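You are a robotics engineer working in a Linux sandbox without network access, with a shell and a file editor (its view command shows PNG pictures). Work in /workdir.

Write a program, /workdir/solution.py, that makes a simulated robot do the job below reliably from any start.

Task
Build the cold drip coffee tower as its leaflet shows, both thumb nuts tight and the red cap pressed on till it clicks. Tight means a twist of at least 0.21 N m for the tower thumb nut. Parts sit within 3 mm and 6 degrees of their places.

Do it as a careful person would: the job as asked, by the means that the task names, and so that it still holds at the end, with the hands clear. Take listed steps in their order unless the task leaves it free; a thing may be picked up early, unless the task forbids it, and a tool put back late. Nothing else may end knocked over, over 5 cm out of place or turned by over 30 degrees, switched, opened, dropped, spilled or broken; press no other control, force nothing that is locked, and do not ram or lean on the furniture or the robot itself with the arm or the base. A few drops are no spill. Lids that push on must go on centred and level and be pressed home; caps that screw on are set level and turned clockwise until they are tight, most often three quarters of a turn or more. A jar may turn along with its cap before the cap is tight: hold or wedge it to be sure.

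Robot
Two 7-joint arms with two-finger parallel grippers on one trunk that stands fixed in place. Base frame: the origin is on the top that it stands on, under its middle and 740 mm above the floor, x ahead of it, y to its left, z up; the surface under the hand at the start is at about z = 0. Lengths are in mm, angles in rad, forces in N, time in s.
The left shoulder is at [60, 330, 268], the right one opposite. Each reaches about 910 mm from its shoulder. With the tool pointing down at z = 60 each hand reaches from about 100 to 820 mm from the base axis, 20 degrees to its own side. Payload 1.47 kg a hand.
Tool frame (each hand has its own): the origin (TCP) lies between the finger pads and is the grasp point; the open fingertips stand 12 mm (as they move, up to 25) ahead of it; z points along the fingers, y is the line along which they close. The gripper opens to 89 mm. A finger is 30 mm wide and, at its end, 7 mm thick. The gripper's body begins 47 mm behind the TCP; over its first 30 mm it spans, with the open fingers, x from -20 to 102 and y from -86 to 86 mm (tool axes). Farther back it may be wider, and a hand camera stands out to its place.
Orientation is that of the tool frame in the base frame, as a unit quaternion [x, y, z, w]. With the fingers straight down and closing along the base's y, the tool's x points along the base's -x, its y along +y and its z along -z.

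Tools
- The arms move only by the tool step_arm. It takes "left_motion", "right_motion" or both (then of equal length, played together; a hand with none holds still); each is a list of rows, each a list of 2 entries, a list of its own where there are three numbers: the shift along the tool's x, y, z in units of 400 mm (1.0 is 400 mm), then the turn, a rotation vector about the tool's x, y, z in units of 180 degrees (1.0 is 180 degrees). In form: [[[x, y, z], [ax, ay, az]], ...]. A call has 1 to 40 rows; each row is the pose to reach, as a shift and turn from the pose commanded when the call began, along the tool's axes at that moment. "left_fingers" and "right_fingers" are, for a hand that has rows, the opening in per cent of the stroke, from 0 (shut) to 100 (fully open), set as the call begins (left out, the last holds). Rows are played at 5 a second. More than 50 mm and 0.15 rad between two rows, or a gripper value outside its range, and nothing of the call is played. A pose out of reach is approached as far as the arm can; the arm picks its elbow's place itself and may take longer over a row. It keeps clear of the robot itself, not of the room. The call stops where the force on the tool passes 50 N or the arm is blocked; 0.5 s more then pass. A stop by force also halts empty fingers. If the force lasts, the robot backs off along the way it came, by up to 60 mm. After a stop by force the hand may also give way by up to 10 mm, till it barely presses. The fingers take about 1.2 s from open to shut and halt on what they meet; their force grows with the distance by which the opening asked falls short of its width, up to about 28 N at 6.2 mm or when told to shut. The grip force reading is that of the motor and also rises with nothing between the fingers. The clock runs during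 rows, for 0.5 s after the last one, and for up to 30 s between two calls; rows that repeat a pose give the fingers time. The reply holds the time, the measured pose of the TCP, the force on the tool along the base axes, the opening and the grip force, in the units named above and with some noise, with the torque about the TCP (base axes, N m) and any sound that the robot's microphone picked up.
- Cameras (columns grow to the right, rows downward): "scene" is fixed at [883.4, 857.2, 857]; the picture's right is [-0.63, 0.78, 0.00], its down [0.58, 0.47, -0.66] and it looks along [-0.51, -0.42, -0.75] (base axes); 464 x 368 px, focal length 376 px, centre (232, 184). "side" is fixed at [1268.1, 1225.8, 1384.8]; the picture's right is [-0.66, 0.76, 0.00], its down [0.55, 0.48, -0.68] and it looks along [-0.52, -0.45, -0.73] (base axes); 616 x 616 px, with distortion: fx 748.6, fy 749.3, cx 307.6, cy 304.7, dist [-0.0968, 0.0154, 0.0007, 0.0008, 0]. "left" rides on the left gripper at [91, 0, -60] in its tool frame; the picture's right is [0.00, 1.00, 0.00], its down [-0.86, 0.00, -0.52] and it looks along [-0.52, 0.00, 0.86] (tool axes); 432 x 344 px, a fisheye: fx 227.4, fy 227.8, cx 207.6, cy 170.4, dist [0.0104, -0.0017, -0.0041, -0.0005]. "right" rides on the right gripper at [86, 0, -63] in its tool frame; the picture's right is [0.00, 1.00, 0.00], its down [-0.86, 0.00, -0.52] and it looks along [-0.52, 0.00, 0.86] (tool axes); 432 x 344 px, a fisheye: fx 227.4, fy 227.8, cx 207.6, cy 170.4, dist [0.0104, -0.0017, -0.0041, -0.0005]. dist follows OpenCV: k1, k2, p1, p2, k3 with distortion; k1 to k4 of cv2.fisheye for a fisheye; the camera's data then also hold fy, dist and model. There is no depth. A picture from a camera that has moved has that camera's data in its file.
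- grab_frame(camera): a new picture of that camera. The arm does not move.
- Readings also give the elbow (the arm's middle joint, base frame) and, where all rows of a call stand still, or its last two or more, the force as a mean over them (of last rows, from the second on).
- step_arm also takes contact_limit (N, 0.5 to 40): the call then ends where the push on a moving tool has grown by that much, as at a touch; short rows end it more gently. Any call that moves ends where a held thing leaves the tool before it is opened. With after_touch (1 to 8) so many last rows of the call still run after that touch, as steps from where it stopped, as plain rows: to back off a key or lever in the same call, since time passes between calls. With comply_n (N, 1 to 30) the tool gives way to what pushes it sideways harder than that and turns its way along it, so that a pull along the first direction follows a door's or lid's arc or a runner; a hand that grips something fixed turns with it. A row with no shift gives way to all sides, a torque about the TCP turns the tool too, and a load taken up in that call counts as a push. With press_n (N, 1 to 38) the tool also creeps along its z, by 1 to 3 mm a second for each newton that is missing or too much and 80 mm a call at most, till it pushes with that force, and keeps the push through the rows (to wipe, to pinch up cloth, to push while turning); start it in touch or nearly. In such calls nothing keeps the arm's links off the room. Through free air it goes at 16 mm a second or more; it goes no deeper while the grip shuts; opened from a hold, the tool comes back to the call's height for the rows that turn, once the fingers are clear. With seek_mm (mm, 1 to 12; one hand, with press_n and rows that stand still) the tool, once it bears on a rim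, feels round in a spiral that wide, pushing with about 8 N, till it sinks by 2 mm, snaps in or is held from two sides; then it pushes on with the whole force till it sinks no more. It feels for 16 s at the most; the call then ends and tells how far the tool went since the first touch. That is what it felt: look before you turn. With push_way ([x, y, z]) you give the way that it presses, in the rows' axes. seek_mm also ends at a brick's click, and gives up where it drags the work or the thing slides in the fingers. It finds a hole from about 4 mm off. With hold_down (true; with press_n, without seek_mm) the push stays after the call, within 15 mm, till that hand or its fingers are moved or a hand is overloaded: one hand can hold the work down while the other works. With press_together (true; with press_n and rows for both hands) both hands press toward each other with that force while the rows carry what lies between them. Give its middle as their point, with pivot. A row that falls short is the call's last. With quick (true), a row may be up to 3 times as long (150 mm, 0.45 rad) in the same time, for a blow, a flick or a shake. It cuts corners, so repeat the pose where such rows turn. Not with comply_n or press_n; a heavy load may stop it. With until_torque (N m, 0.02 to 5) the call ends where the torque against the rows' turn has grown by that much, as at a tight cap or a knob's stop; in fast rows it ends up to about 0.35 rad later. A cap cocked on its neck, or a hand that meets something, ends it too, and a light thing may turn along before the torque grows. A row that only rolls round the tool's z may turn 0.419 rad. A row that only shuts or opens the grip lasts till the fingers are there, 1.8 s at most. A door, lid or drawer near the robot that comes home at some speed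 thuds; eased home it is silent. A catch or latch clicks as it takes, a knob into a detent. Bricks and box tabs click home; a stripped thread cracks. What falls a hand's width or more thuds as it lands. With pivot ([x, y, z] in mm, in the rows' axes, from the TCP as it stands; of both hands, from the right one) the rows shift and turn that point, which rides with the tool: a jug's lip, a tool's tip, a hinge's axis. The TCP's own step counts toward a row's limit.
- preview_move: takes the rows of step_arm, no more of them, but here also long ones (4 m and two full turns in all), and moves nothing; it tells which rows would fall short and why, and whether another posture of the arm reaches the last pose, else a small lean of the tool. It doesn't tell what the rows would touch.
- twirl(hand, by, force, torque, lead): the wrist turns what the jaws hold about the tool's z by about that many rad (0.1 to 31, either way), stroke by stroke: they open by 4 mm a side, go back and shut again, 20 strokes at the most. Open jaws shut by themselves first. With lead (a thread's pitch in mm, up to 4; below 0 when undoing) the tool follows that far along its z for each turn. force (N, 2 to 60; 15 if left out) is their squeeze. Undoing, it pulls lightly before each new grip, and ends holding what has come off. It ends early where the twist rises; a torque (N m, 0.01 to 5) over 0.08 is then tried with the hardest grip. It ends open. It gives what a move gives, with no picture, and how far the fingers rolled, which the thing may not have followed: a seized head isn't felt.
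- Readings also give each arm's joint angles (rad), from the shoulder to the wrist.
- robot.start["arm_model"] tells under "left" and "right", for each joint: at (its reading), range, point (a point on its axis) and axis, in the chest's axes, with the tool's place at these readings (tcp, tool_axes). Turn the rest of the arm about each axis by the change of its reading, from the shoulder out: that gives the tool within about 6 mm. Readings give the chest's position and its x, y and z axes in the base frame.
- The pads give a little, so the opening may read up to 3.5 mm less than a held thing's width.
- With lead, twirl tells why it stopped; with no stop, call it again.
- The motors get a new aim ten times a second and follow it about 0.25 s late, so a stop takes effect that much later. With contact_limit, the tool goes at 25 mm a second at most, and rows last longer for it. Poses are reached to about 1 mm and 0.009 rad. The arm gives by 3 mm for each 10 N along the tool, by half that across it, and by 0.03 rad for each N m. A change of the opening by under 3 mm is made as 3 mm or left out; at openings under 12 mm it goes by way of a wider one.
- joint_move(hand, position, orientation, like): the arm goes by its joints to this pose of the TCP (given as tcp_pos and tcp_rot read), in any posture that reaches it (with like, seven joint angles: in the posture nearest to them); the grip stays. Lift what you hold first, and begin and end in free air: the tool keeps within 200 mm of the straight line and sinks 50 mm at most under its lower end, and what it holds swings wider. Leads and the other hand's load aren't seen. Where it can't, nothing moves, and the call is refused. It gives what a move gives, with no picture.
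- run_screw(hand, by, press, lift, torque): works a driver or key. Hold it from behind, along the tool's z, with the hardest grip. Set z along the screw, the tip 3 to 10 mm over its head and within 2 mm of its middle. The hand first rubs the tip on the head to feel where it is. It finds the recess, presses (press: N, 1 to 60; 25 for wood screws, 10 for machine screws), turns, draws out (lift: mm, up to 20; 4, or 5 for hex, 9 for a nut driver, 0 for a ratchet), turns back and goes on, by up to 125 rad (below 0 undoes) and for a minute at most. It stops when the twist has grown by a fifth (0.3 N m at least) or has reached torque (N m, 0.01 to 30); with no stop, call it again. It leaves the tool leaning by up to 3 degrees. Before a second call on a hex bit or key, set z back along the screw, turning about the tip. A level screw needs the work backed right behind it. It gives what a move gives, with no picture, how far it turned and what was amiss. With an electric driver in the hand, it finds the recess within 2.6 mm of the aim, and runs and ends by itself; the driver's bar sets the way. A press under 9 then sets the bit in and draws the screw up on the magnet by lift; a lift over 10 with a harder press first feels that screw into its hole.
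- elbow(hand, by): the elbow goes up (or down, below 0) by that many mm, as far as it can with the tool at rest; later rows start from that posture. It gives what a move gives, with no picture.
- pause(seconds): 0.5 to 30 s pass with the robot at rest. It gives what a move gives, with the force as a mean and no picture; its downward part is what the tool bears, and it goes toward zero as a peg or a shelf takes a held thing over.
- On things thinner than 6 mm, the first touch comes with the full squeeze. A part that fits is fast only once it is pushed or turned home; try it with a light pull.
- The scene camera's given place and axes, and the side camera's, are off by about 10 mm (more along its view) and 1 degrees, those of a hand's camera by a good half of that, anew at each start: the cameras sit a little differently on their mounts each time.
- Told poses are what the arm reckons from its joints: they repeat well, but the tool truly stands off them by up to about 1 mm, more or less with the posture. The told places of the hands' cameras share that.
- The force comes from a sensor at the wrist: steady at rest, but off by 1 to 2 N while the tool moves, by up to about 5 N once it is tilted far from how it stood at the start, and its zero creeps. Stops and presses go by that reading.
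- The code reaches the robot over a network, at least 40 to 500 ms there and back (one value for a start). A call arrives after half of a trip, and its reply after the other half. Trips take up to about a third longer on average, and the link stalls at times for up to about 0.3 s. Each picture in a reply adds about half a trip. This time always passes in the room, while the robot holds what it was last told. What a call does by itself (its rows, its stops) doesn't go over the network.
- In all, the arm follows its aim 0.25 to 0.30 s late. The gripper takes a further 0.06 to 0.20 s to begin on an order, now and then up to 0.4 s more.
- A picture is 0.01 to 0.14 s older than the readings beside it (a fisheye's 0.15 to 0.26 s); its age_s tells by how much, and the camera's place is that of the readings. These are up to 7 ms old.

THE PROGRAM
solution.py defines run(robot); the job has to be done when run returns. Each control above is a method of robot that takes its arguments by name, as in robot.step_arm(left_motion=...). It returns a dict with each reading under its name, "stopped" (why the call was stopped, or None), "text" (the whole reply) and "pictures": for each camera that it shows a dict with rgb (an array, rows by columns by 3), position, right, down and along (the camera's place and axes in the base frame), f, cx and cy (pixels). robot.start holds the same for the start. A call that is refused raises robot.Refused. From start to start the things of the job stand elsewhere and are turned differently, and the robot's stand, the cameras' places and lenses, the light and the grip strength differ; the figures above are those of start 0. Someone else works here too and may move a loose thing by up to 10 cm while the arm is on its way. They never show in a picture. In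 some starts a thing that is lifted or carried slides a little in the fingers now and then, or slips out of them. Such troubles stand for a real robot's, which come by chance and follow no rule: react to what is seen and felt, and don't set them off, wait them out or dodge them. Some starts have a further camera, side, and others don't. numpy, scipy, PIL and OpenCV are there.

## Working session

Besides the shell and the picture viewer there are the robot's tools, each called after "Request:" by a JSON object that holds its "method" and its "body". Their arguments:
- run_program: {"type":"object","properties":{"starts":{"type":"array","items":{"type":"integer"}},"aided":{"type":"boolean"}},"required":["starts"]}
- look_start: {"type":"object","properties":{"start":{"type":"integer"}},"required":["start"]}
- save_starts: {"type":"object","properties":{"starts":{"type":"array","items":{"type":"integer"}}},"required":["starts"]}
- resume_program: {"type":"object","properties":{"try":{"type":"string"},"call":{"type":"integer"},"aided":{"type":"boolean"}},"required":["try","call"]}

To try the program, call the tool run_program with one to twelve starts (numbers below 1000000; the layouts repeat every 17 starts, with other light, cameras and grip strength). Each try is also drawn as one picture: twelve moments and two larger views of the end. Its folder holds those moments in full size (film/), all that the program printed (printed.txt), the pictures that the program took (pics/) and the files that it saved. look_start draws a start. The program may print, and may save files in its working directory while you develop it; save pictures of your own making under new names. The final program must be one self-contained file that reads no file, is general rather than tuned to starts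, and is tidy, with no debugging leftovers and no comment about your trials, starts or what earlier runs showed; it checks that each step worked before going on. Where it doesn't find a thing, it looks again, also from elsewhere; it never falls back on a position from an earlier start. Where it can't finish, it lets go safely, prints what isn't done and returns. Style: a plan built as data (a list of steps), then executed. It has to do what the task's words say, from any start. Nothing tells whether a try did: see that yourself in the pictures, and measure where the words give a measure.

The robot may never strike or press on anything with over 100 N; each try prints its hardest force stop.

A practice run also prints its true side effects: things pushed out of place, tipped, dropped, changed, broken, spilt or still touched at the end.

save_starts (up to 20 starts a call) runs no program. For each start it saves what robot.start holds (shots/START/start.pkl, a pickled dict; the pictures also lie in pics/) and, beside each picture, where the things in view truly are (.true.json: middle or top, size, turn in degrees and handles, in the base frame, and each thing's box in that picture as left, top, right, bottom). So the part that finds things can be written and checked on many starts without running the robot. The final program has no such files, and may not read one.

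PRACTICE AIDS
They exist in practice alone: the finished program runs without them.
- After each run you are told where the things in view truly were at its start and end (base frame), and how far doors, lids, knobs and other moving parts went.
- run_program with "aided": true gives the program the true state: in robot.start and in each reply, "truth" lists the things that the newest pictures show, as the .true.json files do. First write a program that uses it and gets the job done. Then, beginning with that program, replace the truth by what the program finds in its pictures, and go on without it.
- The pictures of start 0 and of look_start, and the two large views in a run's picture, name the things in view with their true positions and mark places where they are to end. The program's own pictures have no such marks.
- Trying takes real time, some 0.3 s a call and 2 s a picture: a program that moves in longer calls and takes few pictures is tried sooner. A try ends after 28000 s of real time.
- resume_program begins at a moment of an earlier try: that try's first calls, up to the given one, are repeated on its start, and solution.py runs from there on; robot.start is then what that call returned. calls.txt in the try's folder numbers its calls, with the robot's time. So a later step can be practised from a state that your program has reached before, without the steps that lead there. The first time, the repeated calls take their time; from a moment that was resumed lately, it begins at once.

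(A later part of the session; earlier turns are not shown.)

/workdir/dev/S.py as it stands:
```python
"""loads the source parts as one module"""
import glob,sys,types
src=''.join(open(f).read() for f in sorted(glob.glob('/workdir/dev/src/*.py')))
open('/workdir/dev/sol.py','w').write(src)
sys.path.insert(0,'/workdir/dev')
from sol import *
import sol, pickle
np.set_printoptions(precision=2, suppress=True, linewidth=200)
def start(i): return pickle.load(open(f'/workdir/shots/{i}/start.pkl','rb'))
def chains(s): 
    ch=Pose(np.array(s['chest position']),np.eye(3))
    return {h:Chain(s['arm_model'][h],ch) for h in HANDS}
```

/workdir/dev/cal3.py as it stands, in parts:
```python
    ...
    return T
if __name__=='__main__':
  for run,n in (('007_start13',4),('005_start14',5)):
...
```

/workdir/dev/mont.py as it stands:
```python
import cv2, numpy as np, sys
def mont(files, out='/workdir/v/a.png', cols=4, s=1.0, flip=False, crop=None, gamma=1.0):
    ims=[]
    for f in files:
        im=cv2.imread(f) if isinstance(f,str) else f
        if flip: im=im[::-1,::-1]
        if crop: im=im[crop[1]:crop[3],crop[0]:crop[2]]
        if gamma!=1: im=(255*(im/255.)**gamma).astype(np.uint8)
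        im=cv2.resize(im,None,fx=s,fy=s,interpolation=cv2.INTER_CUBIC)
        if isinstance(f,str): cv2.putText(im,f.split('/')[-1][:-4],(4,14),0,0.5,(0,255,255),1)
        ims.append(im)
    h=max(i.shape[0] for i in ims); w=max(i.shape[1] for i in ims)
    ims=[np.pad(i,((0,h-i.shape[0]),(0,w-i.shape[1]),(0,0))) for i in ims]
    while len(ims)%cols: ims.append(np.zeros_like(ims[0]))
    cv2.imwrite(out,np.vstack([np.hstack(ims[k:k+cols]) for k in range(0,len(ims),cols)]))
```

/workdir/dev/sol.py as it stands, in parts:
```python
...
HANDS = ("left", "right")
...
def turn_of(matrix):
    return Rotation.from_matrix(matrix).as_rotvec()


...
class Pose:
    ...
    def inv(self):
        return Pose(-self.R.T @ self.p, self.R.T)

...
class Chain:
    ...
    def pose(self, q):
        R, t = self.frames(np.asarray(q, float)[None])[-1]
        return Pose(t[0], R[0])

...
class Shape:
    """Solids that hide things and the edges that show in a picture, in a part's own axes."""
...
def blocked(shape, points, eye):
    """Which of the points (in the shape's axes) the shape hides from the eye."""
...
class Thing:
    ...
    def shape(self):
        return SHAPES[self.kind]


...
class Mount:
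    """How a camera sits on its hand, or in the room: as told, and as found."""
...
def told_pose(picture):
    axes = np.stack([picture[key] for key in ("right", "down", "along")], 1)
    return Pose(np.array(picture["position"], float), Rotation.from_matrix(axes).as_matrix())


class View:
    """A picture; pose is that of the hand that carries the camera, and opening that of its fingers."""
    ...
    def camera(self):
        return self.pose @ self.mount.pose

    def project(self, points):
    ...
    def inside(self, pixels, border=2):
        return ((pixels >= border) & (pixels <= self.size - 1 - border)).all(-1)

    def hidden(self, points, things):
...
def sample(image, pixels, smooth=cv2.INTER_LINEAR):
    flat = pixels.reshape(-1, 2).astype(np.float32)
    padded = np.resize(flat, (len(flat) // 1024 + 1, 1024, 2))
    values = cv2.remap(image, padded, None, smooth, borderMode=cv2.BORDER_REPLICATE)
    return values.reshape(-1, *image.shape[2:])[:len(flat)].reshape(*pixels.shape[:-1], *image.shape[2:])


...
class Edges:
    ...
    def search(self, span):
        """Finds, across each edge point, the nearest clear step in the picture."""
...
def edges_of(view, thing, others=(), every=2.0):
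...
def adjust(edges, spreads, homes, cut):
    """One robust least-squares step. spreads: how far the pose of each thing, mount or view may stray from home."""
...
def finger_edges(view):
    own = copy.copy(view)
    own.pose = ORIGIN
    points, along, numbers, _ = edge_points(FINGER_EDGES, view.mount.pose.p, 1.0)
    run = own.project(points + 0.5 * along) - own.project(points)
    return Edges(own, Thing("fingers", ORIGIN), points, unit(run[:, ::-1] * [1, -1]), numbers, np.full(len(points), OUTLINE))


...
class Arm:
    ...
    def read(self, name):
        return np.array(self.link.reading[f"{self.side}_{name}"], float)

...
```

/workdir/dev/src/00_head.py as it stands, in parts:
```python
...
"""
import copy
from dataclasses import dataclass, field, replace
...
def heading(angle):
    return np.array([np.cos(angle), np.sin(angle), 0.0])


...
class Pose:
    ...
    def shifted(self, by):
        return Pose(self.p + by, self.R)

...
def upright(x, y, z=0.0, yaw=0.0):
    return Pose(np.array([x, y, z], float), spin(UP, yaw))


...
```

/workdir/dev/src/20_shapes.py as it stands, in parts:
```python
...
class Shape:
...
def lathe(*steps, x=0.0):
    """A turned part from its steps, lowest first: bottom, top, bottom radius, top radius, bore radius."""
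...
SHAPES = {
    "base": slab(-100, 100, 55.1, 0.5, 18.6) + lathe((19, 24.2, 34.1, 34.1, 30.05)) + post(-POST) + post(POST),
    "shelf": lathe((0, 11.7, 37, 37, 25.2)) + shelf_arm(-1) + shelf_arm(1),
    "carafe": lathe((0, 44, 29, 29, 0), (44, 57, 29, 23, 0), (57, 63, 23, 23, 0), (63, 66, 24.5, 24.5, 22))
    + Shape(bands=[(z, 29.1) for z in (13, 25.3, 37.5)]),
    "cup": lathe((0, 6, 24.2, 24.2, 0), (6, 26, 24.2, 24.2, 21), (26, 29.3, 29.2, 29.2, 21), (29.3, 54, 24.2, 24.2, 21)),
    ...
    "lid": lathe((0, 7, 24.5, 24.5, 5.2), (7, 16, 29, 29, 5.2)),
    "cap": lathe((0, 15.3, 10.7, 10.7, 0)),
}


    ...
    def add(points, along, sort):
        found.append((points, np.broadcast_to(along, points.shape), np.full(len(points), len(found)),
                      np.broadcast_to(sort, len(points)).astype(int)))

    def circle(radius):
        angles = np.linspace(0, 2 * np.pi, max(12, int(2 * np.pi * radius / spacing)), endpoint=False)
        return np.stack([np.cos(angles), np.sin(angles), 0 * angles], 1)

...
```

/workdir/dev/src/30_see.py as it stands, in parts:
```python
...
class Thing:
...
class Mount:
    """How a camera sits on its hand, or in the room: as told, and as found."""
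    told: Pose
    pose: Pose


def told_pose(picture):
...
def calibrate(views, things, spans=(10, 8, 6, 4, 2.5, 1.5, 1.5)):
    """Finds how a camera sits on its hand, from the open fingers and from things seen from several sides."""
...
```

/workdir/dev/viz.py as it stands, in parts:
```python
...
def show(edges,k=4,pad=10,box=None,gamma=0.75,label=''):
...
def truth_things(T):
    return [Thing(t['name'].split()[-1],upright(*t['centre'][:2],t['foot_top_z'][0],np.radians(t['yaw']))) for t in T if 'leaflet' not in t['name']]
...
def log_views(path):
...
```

View /workdir/v/a.png

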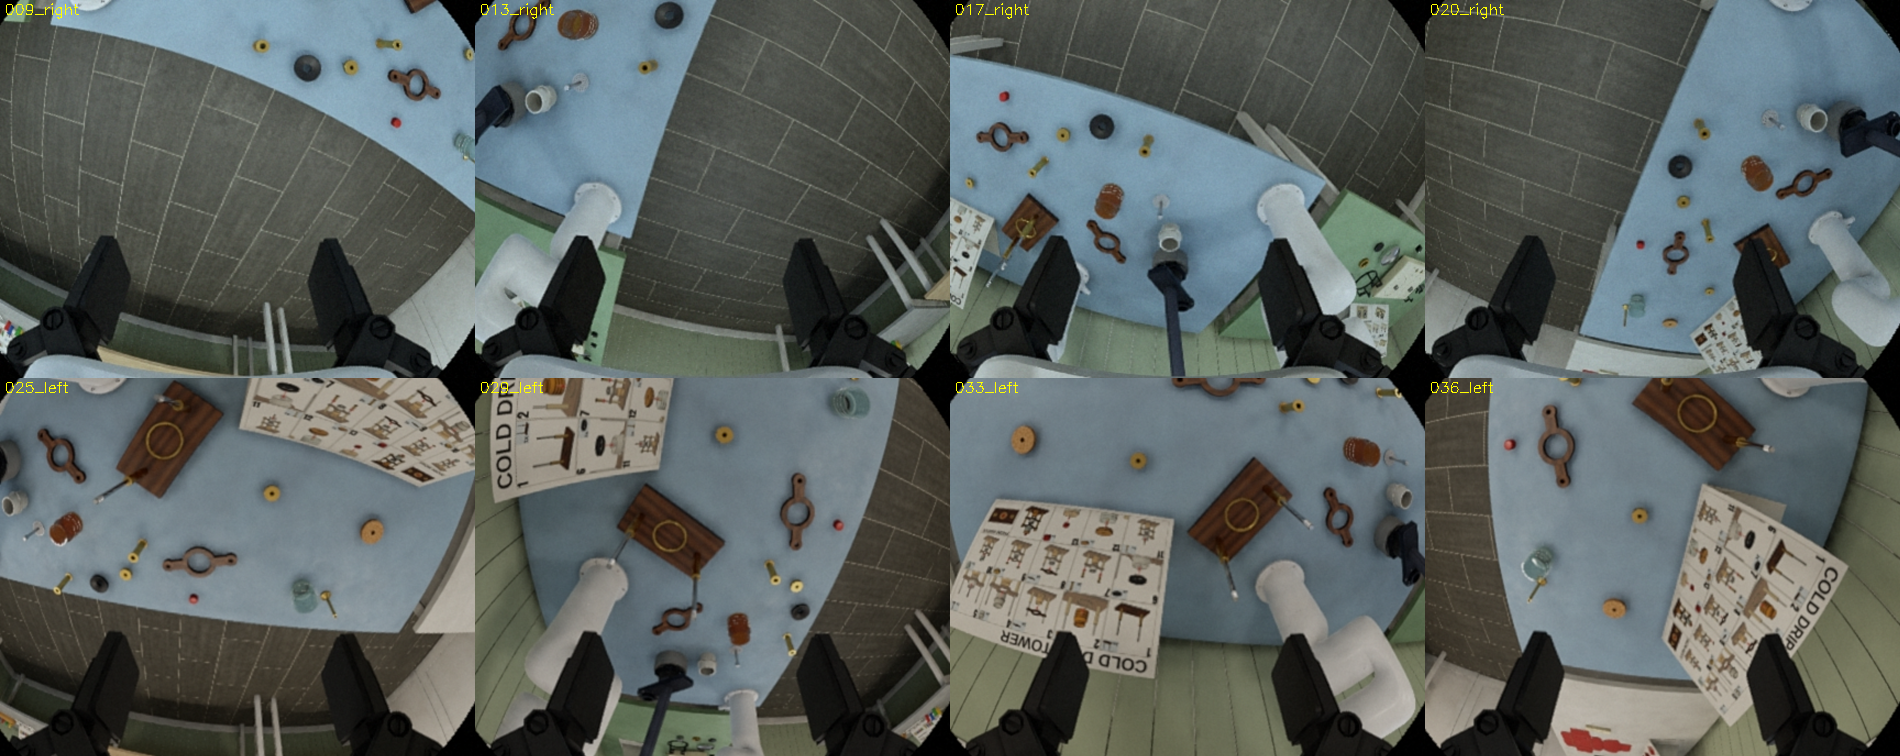

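```bash
cd /workdir/dev; cat >> viz.py <<'E'
def survey(i):
    """views (hand + fixed) and true things of survey run i (0..16)"""
    n=102+i; V,M,log=log_views(glob.glob(f'/workdir/runs/01[78]_start{n}/log.pkl')[0])
    for nme,kw,r in log:
        if nme=='grab_frame' and kw['camera'] not in HANDS:
            p=r['pictures'][kw['camera']]; v=View(p,Mount(*[told_pose(p)]*2)); v.hand=kw['camera']; v.truth=r['truth']; V.append(v)
    T={}
    for nme,kw,r in log:
        for t in r.get('truth',[]): T.setdefault((t['name'],round(t['centre'][0]/25),round(t['centre'][1]/25)) if t['name'] in('tower shelf','brass post sleeve','tower thumb nut') else t['name'],t)
    U=[]
    for t in T.values():
        if not any(u['name']==t['name'] and np.linalg.norm(np.subtract(u['centre'],t['centre']))<10 for u in U): U.append(t)
    leaf=[t for t in U if 'leaflet' in t['name']]
    return V,truth_things(U),(leaf[0] if leaf else None),log
E
cat > t6.py <<'E'
from viz import *
for i in range(17):
    V,T,leaf,log=survey(i); out=[]
    P=np.array([t.pose.p+[60*np.cos(a),60*np.sin(a),0] for t in T for a in np.arange(0,6,1.)])
    for v in V:
        px=v.project(P); px=px[v.inside(px)]
        if len(px)<15: out.append(None); continue
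        out.append(np.median(sample(v.rgb,px),0))
    f=lambda o:'-' if o is None else f"{o[1]:.0f},{np.log(o[0]/o[1]):.2f},{np.log(o[2]/o[1]):.2f}"
    print(i,len(T),' | '.join(f(o) for k,o in enumerate(out) if k in(1,2,4,6,7,8,9)))
E
python t6.py
```

```text
0 15 - | 148,-0.06,0.02 | 134,-0.08,0.03 | 124,-0.09,0.05 | 136,-0.09,0.03 | 135,-0.15,0.07 | 125,-0.03,0.04
1 15 - | 149,-0.10,0.04 | 138,-0.09,0.04 | 137,-0.10,0.05 | 144,-0.10,0.03 | 125,-0.08,0.03 | 130,-0.14,0.07
2 15 - | 169,-0.10,0.03 | 160,-0.21,0.11 | 154,-0.22,0.11 | 159,-0.21,0.11 | 140,-0.08,0.06 | 149,-0.11,0.05
3 15 143,-0.22,0.12 | 148,-0.23,0.12 | 134,-0.11,0.05 | 121,-0.13,0.06 | 132,-0.12,0.06 | 158,-0.05,0.02 | 154,-0.11,0.06
4 15 - | 149,-0.11,0.11 | 128,-0.11,0.11 | 127,-0.12,0.11 | 133,-0.11,0.10 | 139,-0.16,0.11 | 138,-0.12,0.10
5 15 177,-0.14,0.05 | 175,-0.12,0.04 | 163,-0.14,0.02 | 148,-0.16,0.03 | 145,-0.14,0.02 | 146,-0.13,0.07 | 151,-0.11,0.04
6 15 - | 145,-0.16,0.08 | 141,-0.19,0.10 | 139,-0.19,0.10 | 126,-0.19,0.10 | 129,-0.18,0.09 | 131,-0.17,0.10
7 15 137,-0.09,0.06 | 126,-0.07,0.07 | 143,-0.06,0.05 | 107,-0.08,0.06 | 133,-0.08,0.06 | 123,-0.10,0.07 | 131,-0.13,0.08
8 15 - | 207,-0.09,0.08 | 168,-0.12,0.06 | 157,-0.12,0.08 | 146,-0.11,0.07 | 152,-0.12,0.09 | 146,-0.11,0.07
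9 15 - | 155,-0.04,0.03 | 150,-0.08,0.04 | 149,-0.09,0.05 | 151,-0.08,0.05 | 155,-0.10,0.05 | 151,-0.08,0.04
10 15 125,-0.11,0.06 | 147,-0.10,0.05 | 148,-0.12,0.04 | 121,-0.14,0.04 | 137,-0.12,0.04 | 154,-0.10,0.03 | 124,-0.01,-0.02
11 15 138,-0.12,0.07 | 134,-0.11,0.06 | 163,-0.07,0.04 | 135,-0.08,0.05 | 137,-0.07,0.05 | 127,-0.09,0.05 | 120,-0.08,0.04
12 15 179,-0.36,0.19 | 179,-0.35,0.18 | 164,-0.11,0.06 | 149,-0.11,0.05 | 170,-0.11,0.06 | 155,-0.11,0.06 | 155,-0.15,0.08
13 15 130,-0.16,0.11 | 142,-0.15,0.11 | 130,-0.17,0.11 | 136,-0.15,0.12 | 134,-0.14,0.11 | 122,-0.20,0.15 | 120,-0.15,0.12
14 15 155,-0.15,0.08 | 157,-0.14,0.08 | 182,-0.10,0.02 | 167,-0.10,0.03 | 178,-0.09,0.01 | 162,-0.15,0.06 | 139,-0.11,0.04
15 15 - | 169,-0.20,0.10 | 133,-0.11,0.03 | 126,-0.11,0.04 | 144,-0.10,0.03 | 141,-0.11,0.06 | 138,-0.05,0.03
16 15 - | 171,-0.16,0.10 | 145,-0.12,0.09 | 155,-0.11,0.09 | 152,-0.11,0.10 | 111,-0.17,0.12 | 140,-0.22,0.13
```

```bash
cd /workdir/dev; cat > t6.py <<'E'
from viz import *
V,T,leaf,log=survey(3)
im=cv2.imread('/workdir/runs/017_start105/pics/025_left.png')[...,::-1]
print(im[120,200],V[4].rgb[120,200],im[150,300],im[280,200])
# chroma scatter of each view
ims=[]
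for i in (0,3,8,10,14):
    V,T,leaf,log=survey(i)
    for v in (V[2],V[4],V[6],V[8],V[9]):
        l=np.log(cv2.GaussianBlur(v.rgb,(0,0),1)+8).reshape(-1,3); l=l[l[:,1]>np.log(70)]
        h=np.histogram2d(l[:,2]-l[:,1],l[:,0]-l[:,1],bins=120,range=[[-.6,.6],[-.6,.6]])[0]
        h=cv2.applyColorMap(np.clip(np.log1p(h)*28,0,255).astype(np.uint8),cv2.COLORMAP_JET); h[60,::3]=255; h[::3,60]=255
        ims.append(h)
mont(ims,cols=5,s=1.6)
E
python t6.py
```

```text
[113 125 132] [113. 125. 132.] [122 135 143] [60 54 43]
```

View /workdir/v/a.png

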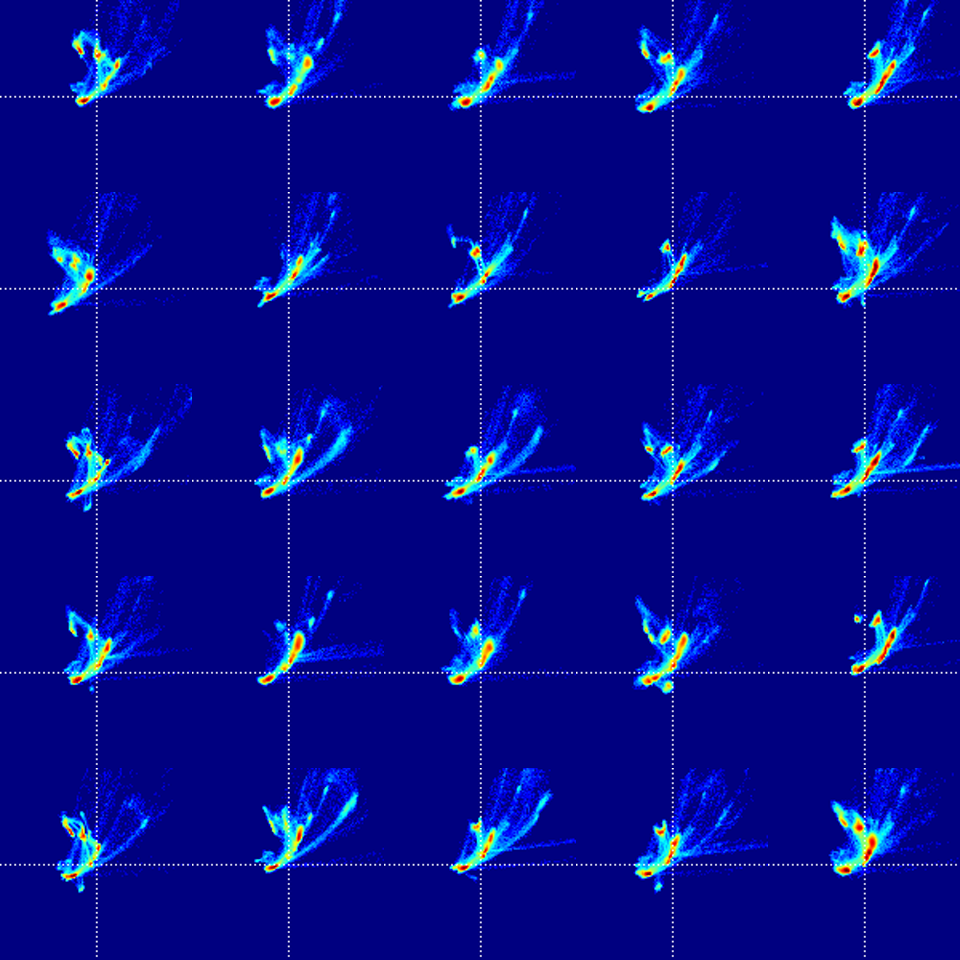

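```bash
cd /workdir/dev; cat > col1.py <<'E'
from viz import *
def logs(v):
    r,g,b=np.moveaxis(np.log(cv2.GaussianBlur(v.rgb,(0,0),0.7)+12),2,0)
    return np.stack([(r+g+b)/3,r-b,g-(r+b)/2],2)
def paint(views):
    px=np.vstack([logs(v)[::3,::3].reshape(-1,3) for v in views]); px=px[px[:,0]>np.percentile(px[:,0],90)-0.6]
    c=np.median(px[px[:,1]<np.percentile(px[:,1],6)],0)
    for _ in range(6): c=px[np.hypot(*(px-c)[:,1:].T*[[1],[2]])<0.05].mean(0)
    return c
def colours(v,c):
    L=logs(v); 
    like=(np.hypot(L[...,1]-c[1],2*(L[...,2]-c[2]))<0.07)&(L[...,0]>c[0]-0.8)
    like=cv2.erode(like.astype(np.uint8),np.ones((3,3))).astype(np.float32)[...,None]
    def blur(x,s): 
        sm=cv2.resize(x,None,fx=1/4,fy=1/4,interpolation=cv2.INTER_AREA); return cv2.resize(cv2.GaussianBlur(sm,(0,0),s/4),x.shape[1::-1])
    loc=(blur(L*like,20)+0.01*c)/(blur(like,20)[...,None]+0.01)
    return (L-loc).astype(np.float32)
def ground(v,c,r,cell=1.5):
    g=np.arange(-r,r,cell); X,Y=np.meshgrid(g+c[0],g+c[1]); return np.stack([X.ravel(),Y.ravel(),0*X.ravel()],1),len(g)
if __name__=='__main__':
  from collections import defaultdict
  D=defaultdict(list)
  for i in range(17):
    V,T,leaf,log=survey(i)
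    for h in HANDS:
        W=[v for v in V if v.hand==h]; m=W[0].mount
        sp={m:np.array([6,6,6,.012,.012,.012])}; 
        for span in (6,4,2.5,1.5):
            E=[e.search(span) for e in (edges_of(v,t,T) for v in W for t in T) if len(e.points)>5]+[finger_edges(v).search(3*span) for v in W]
            for cut in (1.5*span,span): adjust(E,sp,{m:m.told},cut*(3 if span>3 else 1))
        c=paint(W); print(i,h,c,m.pose.p-m.told.p)
        for v in W:
            F=colours(v,c)
            for t in T:
                if not v.inside(v.project(t.pose.p)) or np.linalg.norm(v.camera.p-t.pose.p)>650: continue
                P,n=ground(v,t.pose.p,130,2.5); back=t.pose.inv(); px=v.project(P)
                sil=blocked(t.shape,back(P),back(v.camera.p))
                if t.kind=='base': sil=blocked(Shape(boxes=t.shape.boxes),back(P),back(v.camera.p))
                near=cv2.dilate(sil.reshape(n,n).astype(np.uint8),np.ones((15,15))).ravel()>0
                ok=near&v.inside(px); ok[ok]=~v.hidden(P[ok],[u for u in T if u is not t and np.linalg.norm(u.pose.p-t.pose.p)<300])
                core=cv2.erode(sil.reshape(n,n).astype(np.uint8),np.ones((2,2))).ravel()>0
                if (core&ok).sum()>3: D[t.kind].append(sample(F,px[core&ok]))
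                far=cv2.dilate(sil.reshape(n,n).astype(np.uint8),np.ones((5,5))).ravel()==0
                if t.kind!='base' and (far&ok).sum()>3: D['table'].append(sample(F,px[far&ok])[::5])
  pickle.dump(dict(D),open('colours.pkl','wb'))
  ims=[]
  for k,x in D.items():
    x=np.vstack(x); lo,me,hi=np.percentile(x,[16,50,84],axis=0); print(k,len(x),me,(hi-lo)/2)
    for a,b,ra in ((0,1,[[-2.2,.8],[-.3,1.9]]),(2,1,[[-.7,.3],[-.3,1.9]])):
        h=np.histogram2d(x[:,a],x[:,b],bins=110,range=ra)[0]; h=cv2.applyColorMap(np.clip(255*np.sqrt(h/h.max()),0,255).astype(np.uint8),cv2.COLORMAP_JET)
        h[int(110*-ra[0][0]/(ra[0][1]-ra[0][0])),::3]=255; h[::3,15]=255; cv2.putText(h,k,(30,10),0,0.4,(255,255,255)); ims.append(h)
  mont(ims[::2]+ims[1::2],cols=13,s=1.35)
E
time python col1.py
```

```text
0 left [ 4.92 -0.12  0.02] [-0.96 -1.73 -9.11]
0 right [ 5.02 -0.1   0.02] [7.23 0.31 4.6 ]
1 left [ 4.97 -0.13  0.03] [ 0.68  1.44 -8.13]
1 right [ 5.06 -0.13  0.03] [-5.22  4.87 -2.03]
2 left [ 5.08 -0.31  0.05] [ 0.06 -3.96  5.43]
2 right [ 5.19 -0.13  0.04] [ 3.23  2.29 -3.04]
3 left [ 4.88 -0.16  0.03] [ 2.51 -1.26  5.53]
3 right [ 5.01 -0.31  0.05] [ 0.62  4.27 -0.82]
4 left [ 4.91 -0.21  0.  ] [-1.85 -1.02 -3.99]
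4 right [ 5.07 -0.22  0.01] [0.97 1.26 8.46]
5 left [ 5.11 -0.15  0.06] [ 5.08 -3.03 -3.18]
5 right [ 5.25 -0.17  0.03] [2.07 0.89 1.37]
6 left [ 4.93 -0.26  0.04] [ 3.67 -2.83 -2.51]
6 right [ 5.   -0.22  0.04] [-2.78  2.8  -8.87]
7 left [ 4.93 -0.12  0.01] [-4.58 -0.7  -5.73]
7 right [ 4.99 -0.13  0.  ] [-1.98 -1.12 10.51]
8 left [ 5.1  -0.18  0.02] [  9.57   1.3  -11.35]
8 right [ 5.33 -0.18  0.02] [-1.26  6.64 -4.05]
9 left [ 5.06 -0.12  0.02] [ 2.26  1.8  -2.92]
9 right [ 5.18 -0.07  0.01] [ 3.7   3.55 -5.45]
10 left [ 4.97 -0.16  0.04] [ 3.18  3.41 -7.33]
10 right [ 4.99 -0.16  0.03] [11.23  0.67 -9.  ]
11 left [ 5.   -0.11  0.02] [-2.02  6.63  0.8 ]
11 right [ 4.93 -0.17  0.02] [-0.75 -4.42  3.35]
12 left [ 5.12 -0.16  0.03] [-7.79  1.13 -1.05]
12 right [ 5.23 -0.5   0.08] [-4.36  0.28  7.34]
13 left [ 4.96 -0.25  0.02] [ 7.85 -1.88 -4.43]
13 right [ 4.95 -0.24  0.02] [ 0.95 -0.12 -4.35]
14 left [ 5.18 -0.12  0.04] [-3.66  3.38  0.45]
14 right [ 5.13 -0.21  0.03] [4.61 3.21 3.29]
15 left [ 4.93 -0.14  0.03] [-5.55 -1.74  6.94]
15 right [ 5.22 -0.3   0.05] [-8.12  5.24 13.37]
16 left [ 5.06 -0.2   0.01] [-4.62 -1.07 -4.87]
16 right [ 5.17 -0.25  0.02] [ 5.82 -0.39 -1.17]
base 248330 [-0.78  0.85 -0.06] [0.15 0.15 0.04]
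carafe 50177 [-0.72  0.84 -0.05] [0.18 0.37 0.06]
table 126048 [-0.02 -0.   -0.  ] [0.05 0.01 0.  ]
shelf 83029 [-0.73  0.63 -0.07] [0.18 0.2  0.02]
cup 47294 [-0.06  0.23 -0.01] [0.32 0.06 0.01]
sieve 15059 [-0.04  0.17 -0.02] [0.08 0.04 0.01]
sleeve 20973 [-0.39  0.68  0.13] [0.23 0.21 0.06]
jar 44536 [-0.23  0.03  0.05] [0.14 0.06 0.02]
valve 6063 [-0.37  0.69  0.12] [0.18 0.26 0.06]
lid 24245 [-0.15  0.82  0.06] [0.05 0.11 0.02]
nut 15788 [-0.24  0.79  0.14] [0.18 0.22 0.05]
cap 3795 [-0.58  0.96 -0.38] [0.22 0.35 0.12]
spreader 21548 [-1.01  0.16 -0.02] [0.24 0.09 0.01]
real	1m17.660s
user	1m17.466s
sys	0m0.368s
```

View /workdir/v/a.png

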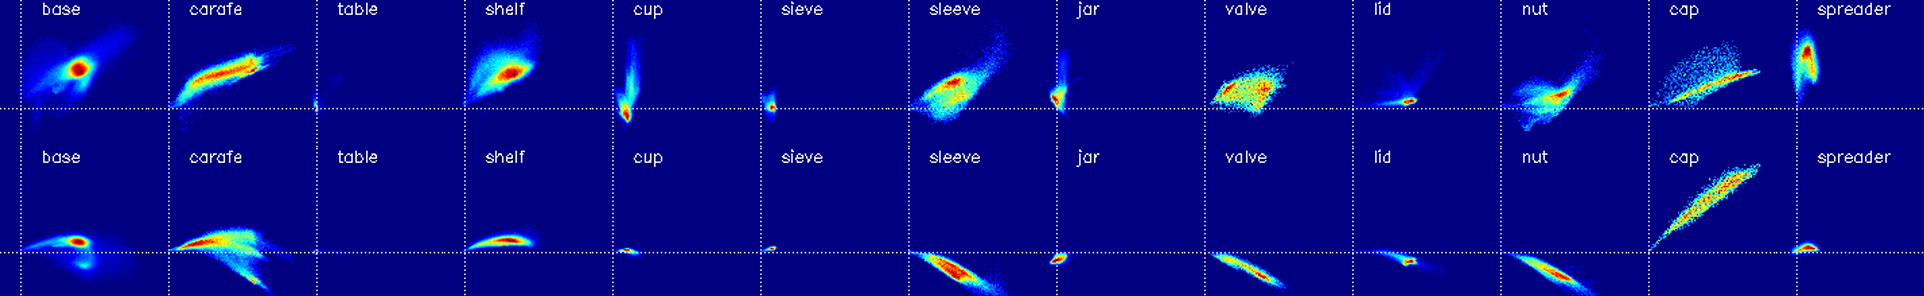

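```bash
cd /workdir/dev; python - <<'E'
import re
s=open('src/20_shapes.py').read()
s=s.replace('''    "cap": lathe((0, 15.3, 10.7, 10.7, 0)),
}''','''    "cap": lathe((0, 15.3, 10.7, 10.7, 0)),
    "leaflet": Shape(boxes=[((-210, 0.48 * z - 96, z), (210, 96 - 0.2 * z, z + 26.5)) for z in np.arange(10) * 26.5]),
}''')
open('src/20_shapes.py','w').write(s)
E
cat > src/35_find.py <<'E'
# ---------------------------------------------------------------- finding things on the table

# Lightness, warmth and greenness (logarithms, against the table top nearby): their means and their spreads.
WOOD = (-0.75, 0.72, -0.065), (0.17, 0.14, 0.03)
BRASS = (-0.35, 0.72, 0.13), (0.22, 0.1, 0.025)
COLOURS = {
    "table": ((-0.02, 0, 0), (0.09, 0.022, 0.01)),
    "leaflet": ((0.1, 0.33, 0), (0.2, 0.06, 0.02)),
    "base": WOOD,
    "shelf": WOOD,
    "carafe": ((-0.7, 0.85, -0.05), (0.15, 0.3, 0.06)),
    "cup": ((-0.05, 0.23, -0.01), (0.33, 0.04, 0.012)),
    "sieve": ((-0.05, 0.17, -0.02), (0.12, 0.03, 0.01)),
    "spreader": ((-1.0, 0.16, -0.02), (0.15, 0.09, 0.015)),
    "sleeve": BRASS,
    "nut": BRASS,
    "jar": ((-0.23, 0.03, 0.05), (0.16, 0.06, 0.015)),
    "valve": BRASS,
    "lid": ((-0.15, 0.82, 0.06), (0.08, 0.06, 0.02)),
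    "cap": ((-0.58, 0.96, -0.38), (0.18, 0.2, 0.06)),
}
ANY_COLOUR = 0.25


def log_colours(rgb):
    r, g, b = np.moveaxis(np.log(cv2.GaussianBlur(rgb, (0, 0), 0.7) + 12), 2, 0)
    return np.stack([(r + g + b) / 3, r - b, g - (r + b) / 2], 2)


def off_hue(colours, paint):
    return np.hypot(colours[..., 1] - paint[1], 2 * (colours[..., 2] - paint[2]))


def table_paint(views):
    """The table top's colour in one camera's pictures: that of the bluest large and light patch."""
    colours = np.vstack([log_colours(view.rgb)[::3, ::3].reshape(-1, 3) for view in views])
    colours = colours[colours[:, 0] > np.percentile(colours[:, 0], 90) - 0.6]
    paint = np.median(colours[colours[:, 1] < np.percentile(colours[:, 1], 6)], 0)
    for _ in range(6):
        paint = colours[off_hue(colours, paint) < 0.05].mean(0)
    return paint


def against_table(view):
    """A picture's colours less that of the table top nearby, which takes out light, shade and colour cast."""
    colours, paint = log_colours(view.rgb), view.mount.paint
    alike = (off_hue(colours, paint) < 0.07) & (colours[..., 0] > paint[0] - 0.8)
    alike = cv2.erode(alike.astype(np.float32), np.ones((3, 3)))[..., None]
    sums = cv2.GaussianBlur(np.dstack([colours * alike, alike]), (0, 0), 20)
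    return (colours - (sums[..., :3] + 0.01 * paint) / (sums[..., 3:] + 0.01)).astype(np.float32)


def likelihood(colours, kind):
    mean, spread = COLOURS[kind]
    covariance = np.diag(np.square(spread)) + 0.28 ** 2 * np.outer(mean, mean)
    off = (colours - np.float32(mean)) @ np.linalg.cholesky(np.linalg.inv(covariance)).astype(np.float32)
    return np.exp(-0.5 * (off ** 2).sum(-1)) / np.float32(np.sqrt(np.linalg.det(2 * np.pi * covariance)))


def hull_points(shape):
    """Points whose convex hull is a shape's."""
    ring = np.array([heading(a) for a in np.arange(12) * np.pi / 6])
    points = [[x, 0, z] + radius * ring for x, z0, z1, _, radius in shape.tubes for z in (z0, z1)]
    return np.vstack(points + [np.array(list(itertools.product(*zip(*box)))) for box in shape.boxes])


class Chart:
    """Pictures laid onto a square of the table's plane, and what they tell of the things there."""

    def __init__(self, views, centre, reach, cell):
        steps = np.arange(-reach, reach, cell)
        self.views, self.cell = views, cell
        self.ground = np.stack([*np.meshgrid(centre[0] + steps, centre[1] + steps), np.zeros((len(steps),) * 2)], 2)
        self.pixels, self.weights = [], []
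        self.colours = [against_table(view) for view in views]
        for view in views:
            pixels, eye = view.project(self.ground), view.camera.p
            seen = view.inside(pixels)
            seen[seen] = ~view.hidden(self.ground[seen], [])
            self.pixels.append(pixels.astype(np.float32))
            self.weights.append(np.float32(seen * eye[2] * (cell * view.lens["f"]) ** 2
                                           / np.linalg.norm(self.ground - eye, axis=2) ** 3))
        self.bare = np.any([(weight > 0.003 * cell ** 2) & (table > 0.8)
                            for weight, (_, table) in zip(self.weights, self.shares("table"))], 0)

    def shares(self, kind):
        """For each picture, how surely each cell shows this kind's colour, and how surely the table's."""
        for colours, pixels in zip(self.colours, self.pixels):
            table = likelihood(colours, "table")
            own = likelihood(colours, kind) * (kind != "table")
            yield tuple(cv2.remap(odds / (own + table + ANY_COLOUR), pixels, None, cv2.INTER_LINEAR) for odds in (own, table))

    def index(self, point):
        return np.round((point[:2] - self.ground[0, 0, :2]) / self.cell).astype(int)[::-1]

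    def shadow(self, view, thing, border):
        """The cells that a thing hides in a picture, as a mask, and the mask's first row and column."""
        eye, corners = view.camera.p, thing.pose(hull_points(thing.shape))
        cast = eye + (corners - eye) * (eye[2] / np.maximum(eye[2] - corners[:, 2:], 0.3 * eye[2]))
        low, high = self.index(cast.min(0)) - border, self.index(cast.max(0)) + border + 1
        rows, columns = np.mgrid[low[0]:high[0], low[1]:high[1]]
        points = self.ground[0, 0] + self.cell * np.stack([columns, rows, 0 * rows], 2).reshape(-1, 3)
        back = thing.pose.inv()
        return blocked(thing.shape, back(points), back(eye)).reshape(rows.shape).astype(np.float32), low

    def explain(self, thing):
        """Takes what a known thing hides out of further searches."""
        for view, weight in zip(self.views, self.weights):
            mask, low = self.shadow(view, thing, 2)
            rows, columns = np.argwhere(cv2.dilate(mask, np.ones((3, 3)))).T + low[:, None]
            within = (np.minimum(rows, columns) >= 0) & (np.maximum(rows, columns) < len(weight))
            weight[rows[within], columns[within]] = 0

    def match(self, thing, layers, span):
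        """Slides a thing's outline over the pictures; gives its best score (1 at most) and its pose there."""
        slide, rim = round(span / self.cell), max(2, round(7 / self.cell))
        gain, area = np.zeros((2, 2 * slide + 1, 2 * slide + 1), np.float32)
        for view, layer in zip(self.views, layers):
            if not window(layer, self.index(thing.pose.p) - slide, (2 * slide + 1,) * 2)[..., 2].any():
                continue
            mask, low = self.shadow(view, thing, rim + 1)
            ring = cv2.dilate(mask, np.ones((2 * rim + 1,) * 2)) - cv2.dilate(mask, np.ones((3, 3)))
            inner, outer, weight = cv2.split(window(layer, low - slide, np.add(mask.shape, 2 * slide)))
            gain += cv2.matchTemplate(inner, mask, cv2.TM_CCORR) - cv2.matchTemplate(outer, ring, cv2.TM_CCORR)
            area += cv2.matchTemplate(weight, mask, cv2.TM_CCORR)
        score = gain / (area + 0.25 * area.max() + 15)
        row, column = np.unravel_index(score.argmax(), score.shape)
        return 1.25 * score[row, column], thing.pose.shifted(self.cell * np.array([column - slide, row - slide, 0]))

    def search(self, kind, stances, allowed, count):
        """The likeliest places of a kind among the allowed cells: (score, thing). stances: its poses at the origin."""
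        layers = [np.dstack([own - table, own, np.ones_like(own)]) * weight[..., None]
                  for weight, (own, table) in zip(self.weights, self.shares(kind))]
        size = np.ptp(hull_points(SHAPES[kind]), axis=0)[:2].mean()
        inner, _, weight = cv2.split(cv2.GaussianBlur(sum(layers), (0, 0), size / 4 / self.cell))
        heat, span = np.where(allowed, inner / (weight + 0.002 * self.cell ** 2), -1), 30 + 0.3 * size
        found = []
        while len(found) < count and heat.max() > -0.55:
            seed = self.ground[np.unravel_index(heat.argmax(), heat.shape)]
            heat[np.linalg.norm(self.ground - seed, axis=2) < span] = -1
            score, pose = max((self.match(Thing(kind, stance.shifted(seed)), layers, span) for stance in stances),
                              key=lambda trial: trial[0])
            found.append((score, Thing(kind, pose)))
        return found


def window(image, low, size):
    """A part of an image, with zeros where it reaches beyond it."""
    shift = np.float32([[1, 0, -low[1]], [0, 1, -low[0]]])
    return cv2.warpAffine(image, shift, (int(size[1]), int(size[0])), flags=cv2.INTER_NEAREST)


def turned(period, count):
    return [upright(0, 0, 0, period * k / count) for k in range(count)]


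E
sed -i 's/^import copy$/import copy\nimport itertools/' src/00_head.py
python - <<'E'
s=open('/workdir/dev/src/30_see.py').read()
s=s.replace('''    told: Pose
    pose: Pose
''','''    told: Pose
    pose: Pose
    paint: np.ndarray = None
''').replace('"""How a camera sits on its hand, or in the room: as told, and as found."""','"""How a camera sits on its hand, as told and as found, and the colour that it gives the table top."""')
open('/workdir/dev/src/30_see.py','w').write(s)
E
cat > f1.py <<'E'
from viz import *
import time
def prep(i):
    V,T,leaf,log=survey(i); V=V[:8]
    for h in HANDS:
        W=[v for v in V if v.hand==h]; m=W[0].mount; m.paint=table_paint(W); calibrate(W,[],spans=())
    return V,T,leaf
if __name__=='__main__':
  ims=[]
  for i in range(17):
    V,T,leaf=prep(i); t0=time.time()
    C=Chart(V,(300,300),1000,8)
    bare=cv2.morphologyEx(C.bare.astype(np.uint8),cv2.MORPH_OPEN,np.ones((4,4)))
    n,lab,st,_=cv2.connectedComponentsWithStats(cv2.morphologyEx(bare,cv2.MORPH_CLOSE,np.ones((7,7)))); top=lab==1+st[1:,4].argmax()
    (cx,cy),(w,h),a=cv2.minAreaRect(np.float32(C.ground[top][:,:2]))
    im=np.dstack([C.bare*255,top*160,top*0]).astype(np.uint8)
    cv2.polylines(im,[np.array([C.index(p)[::-1] for p in cv2.boxPoints(((cx,cy),(w,h),a))])],True,(0,0,255))
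    cv2.circle(im,tuple(map(int,C.index(np.zeros(2))[::-1])),2,(255,255,255)); cv2.putText(im,str(i),(3,14),0,.5,(255,255,255))
    ims.append(im); print(i,np.array([cx,cy,w,h,a]),round(time.time()-t0,1),leaf and (leaf['centre'],leaf['yaw']))
  mont(ims,cols=6,s=1.2)
E
python f1.py
```

```text
0 [ 192.  356.  792. 1456.    0.] 0.8 None
1 [ 192.  356. 1456.  792.   90.] 0.8 None
2 [ 192.  356. 1456.  792.   90.] 0.8 ([36.0, 652.0, 133.0], 100.0)
3 [ 316.    336.   1453.81  797.62   45.  ] 0.8 ([421.0, 658.0, 133.0], 44.0)
4 [ 192.  356. 1456.  792.   90.] 1.0 ([58.0, 730.0, 133.0], 95.0)
5 [  92.  160. 1448.  784.   90.] 0.8 None
6 [ 188.  360. 1448.  784.   90.] 0.8 ([-43.0, 617.0, 133.0], 102.0)
7 [ 246.    266.   1448.15  797.62   45.  ] 1.0 ([326.0, 602.0, 133.0], 53.0)
8 [ 209.27  321.55  932.86 1849.06    2.39] 0.8 ([43.0, 670.0, 133.0], 96.0)
9 [ 192.  352.  792. 1448.    0.] 0.8 ([13.0, 637.0, 133.0], 82.0)
10 [  88.   56. 1448.  792.   90.] 0.8 None
11 [ 314.    334.   1459.47  797.62   45.  ] 0.8 ([449.0, 656.0, 133.0], 42.0)
12 [  92.  256. 1448.  784.   90.] 0.8 ([-146.0, 489.0, 133.0], 79.0)
13 [ 192.  308. 1456.  792.   90.] 0.8 ([43.0, 659.0, 133.0], 91.0)
14 [ 196.  352. 1448.  784.   90.] 0.8 None
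15 [ 181.07  356.39  814.63 1488.27    0.67] 0.8 None
16 [ 192.  356. 1440.  792.   90.] 0.8 None
```

View /workdir/v/a.png

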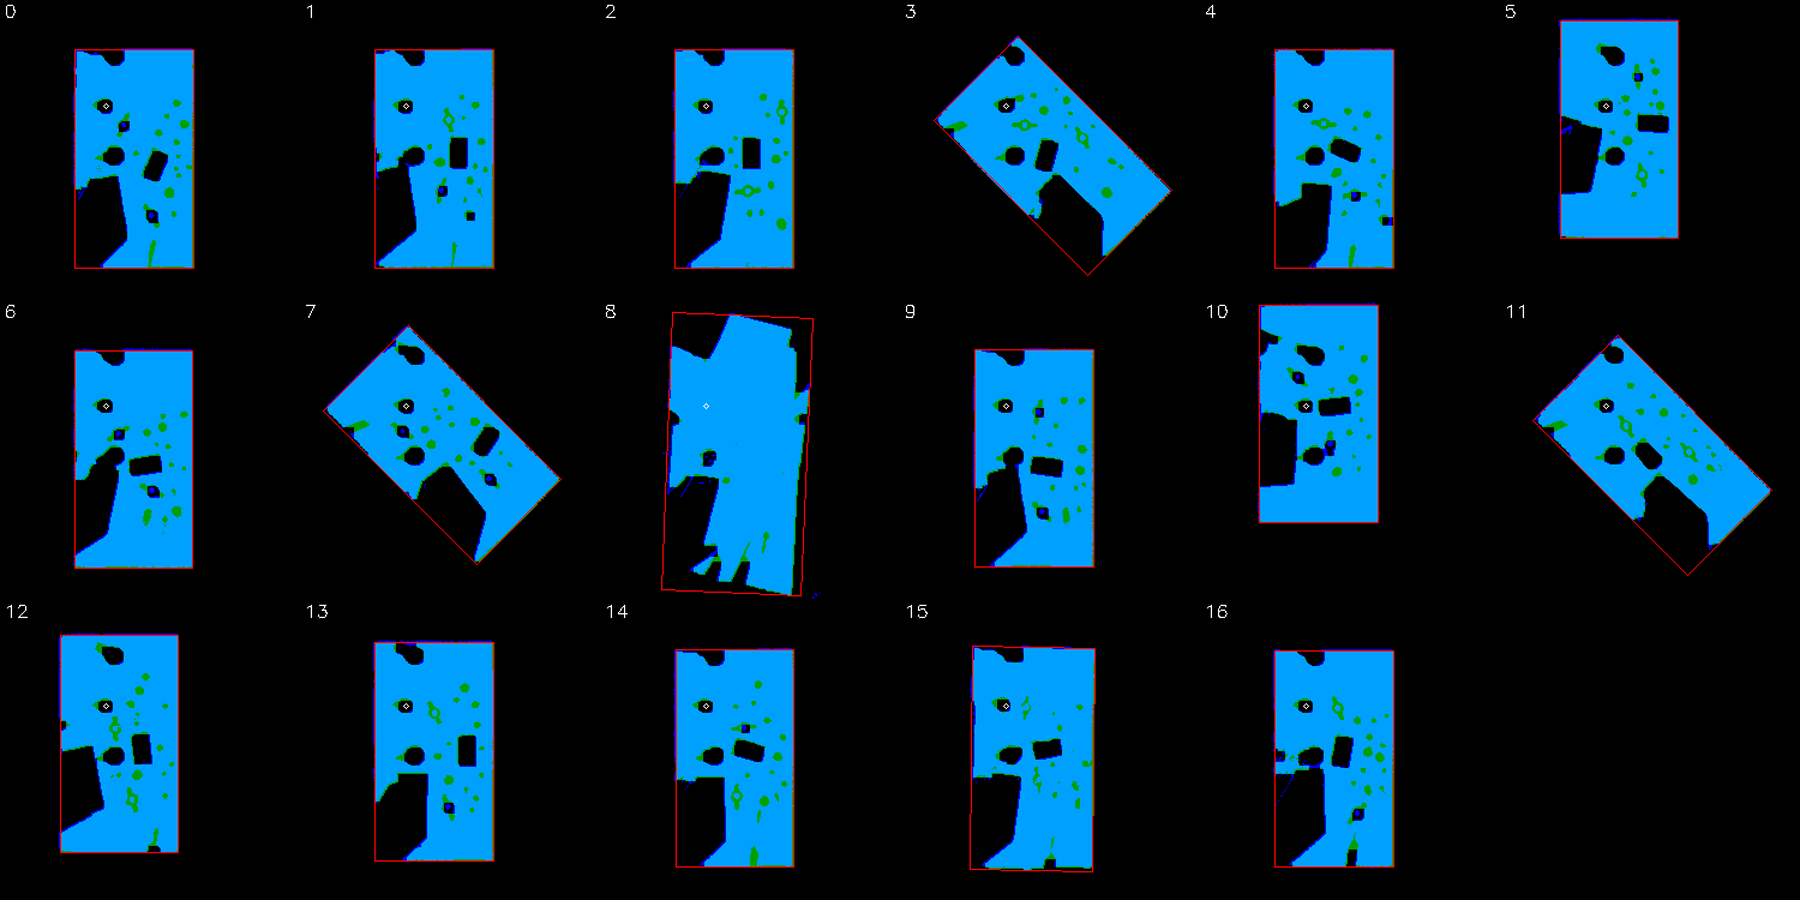

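```bash
cd /workdir/dev; cat > t6.py <<'E'
from f1 import *
ims=[]
for i,h in ((8,'left'),(15,'right'),(15,'left'),(0,'left')):
    V,T,leaf=prep(i); W=[v for v in V if v.hand==h]; m=W[0].mount
    print(i,h,m.pose.p-m.told.p,np.degrees(turn_of(m.told.R.T@m.pose.R)))
    v=copy.copy(W[0]); v.rgb=np.max([w.rgb for w in W],0)
    ims.append(show(finger_edges(v),k=1.6,pad=60))
mont(ims,cols=2)
E
python t6.py
```

```text
8 left [ 6.51 -2.73 -3.73] [ 0.74 -4.07 -7.97]
15 right [-8.59  1.23  8.9 ] [ 0.65  0.49 -2.32]
15 left [-5.64 -2.04  6.73] [ 0.36 -0.27  0.37]
0 left [-0.9  -1.7  -9.09] [0.25 0.26 0.12]
```

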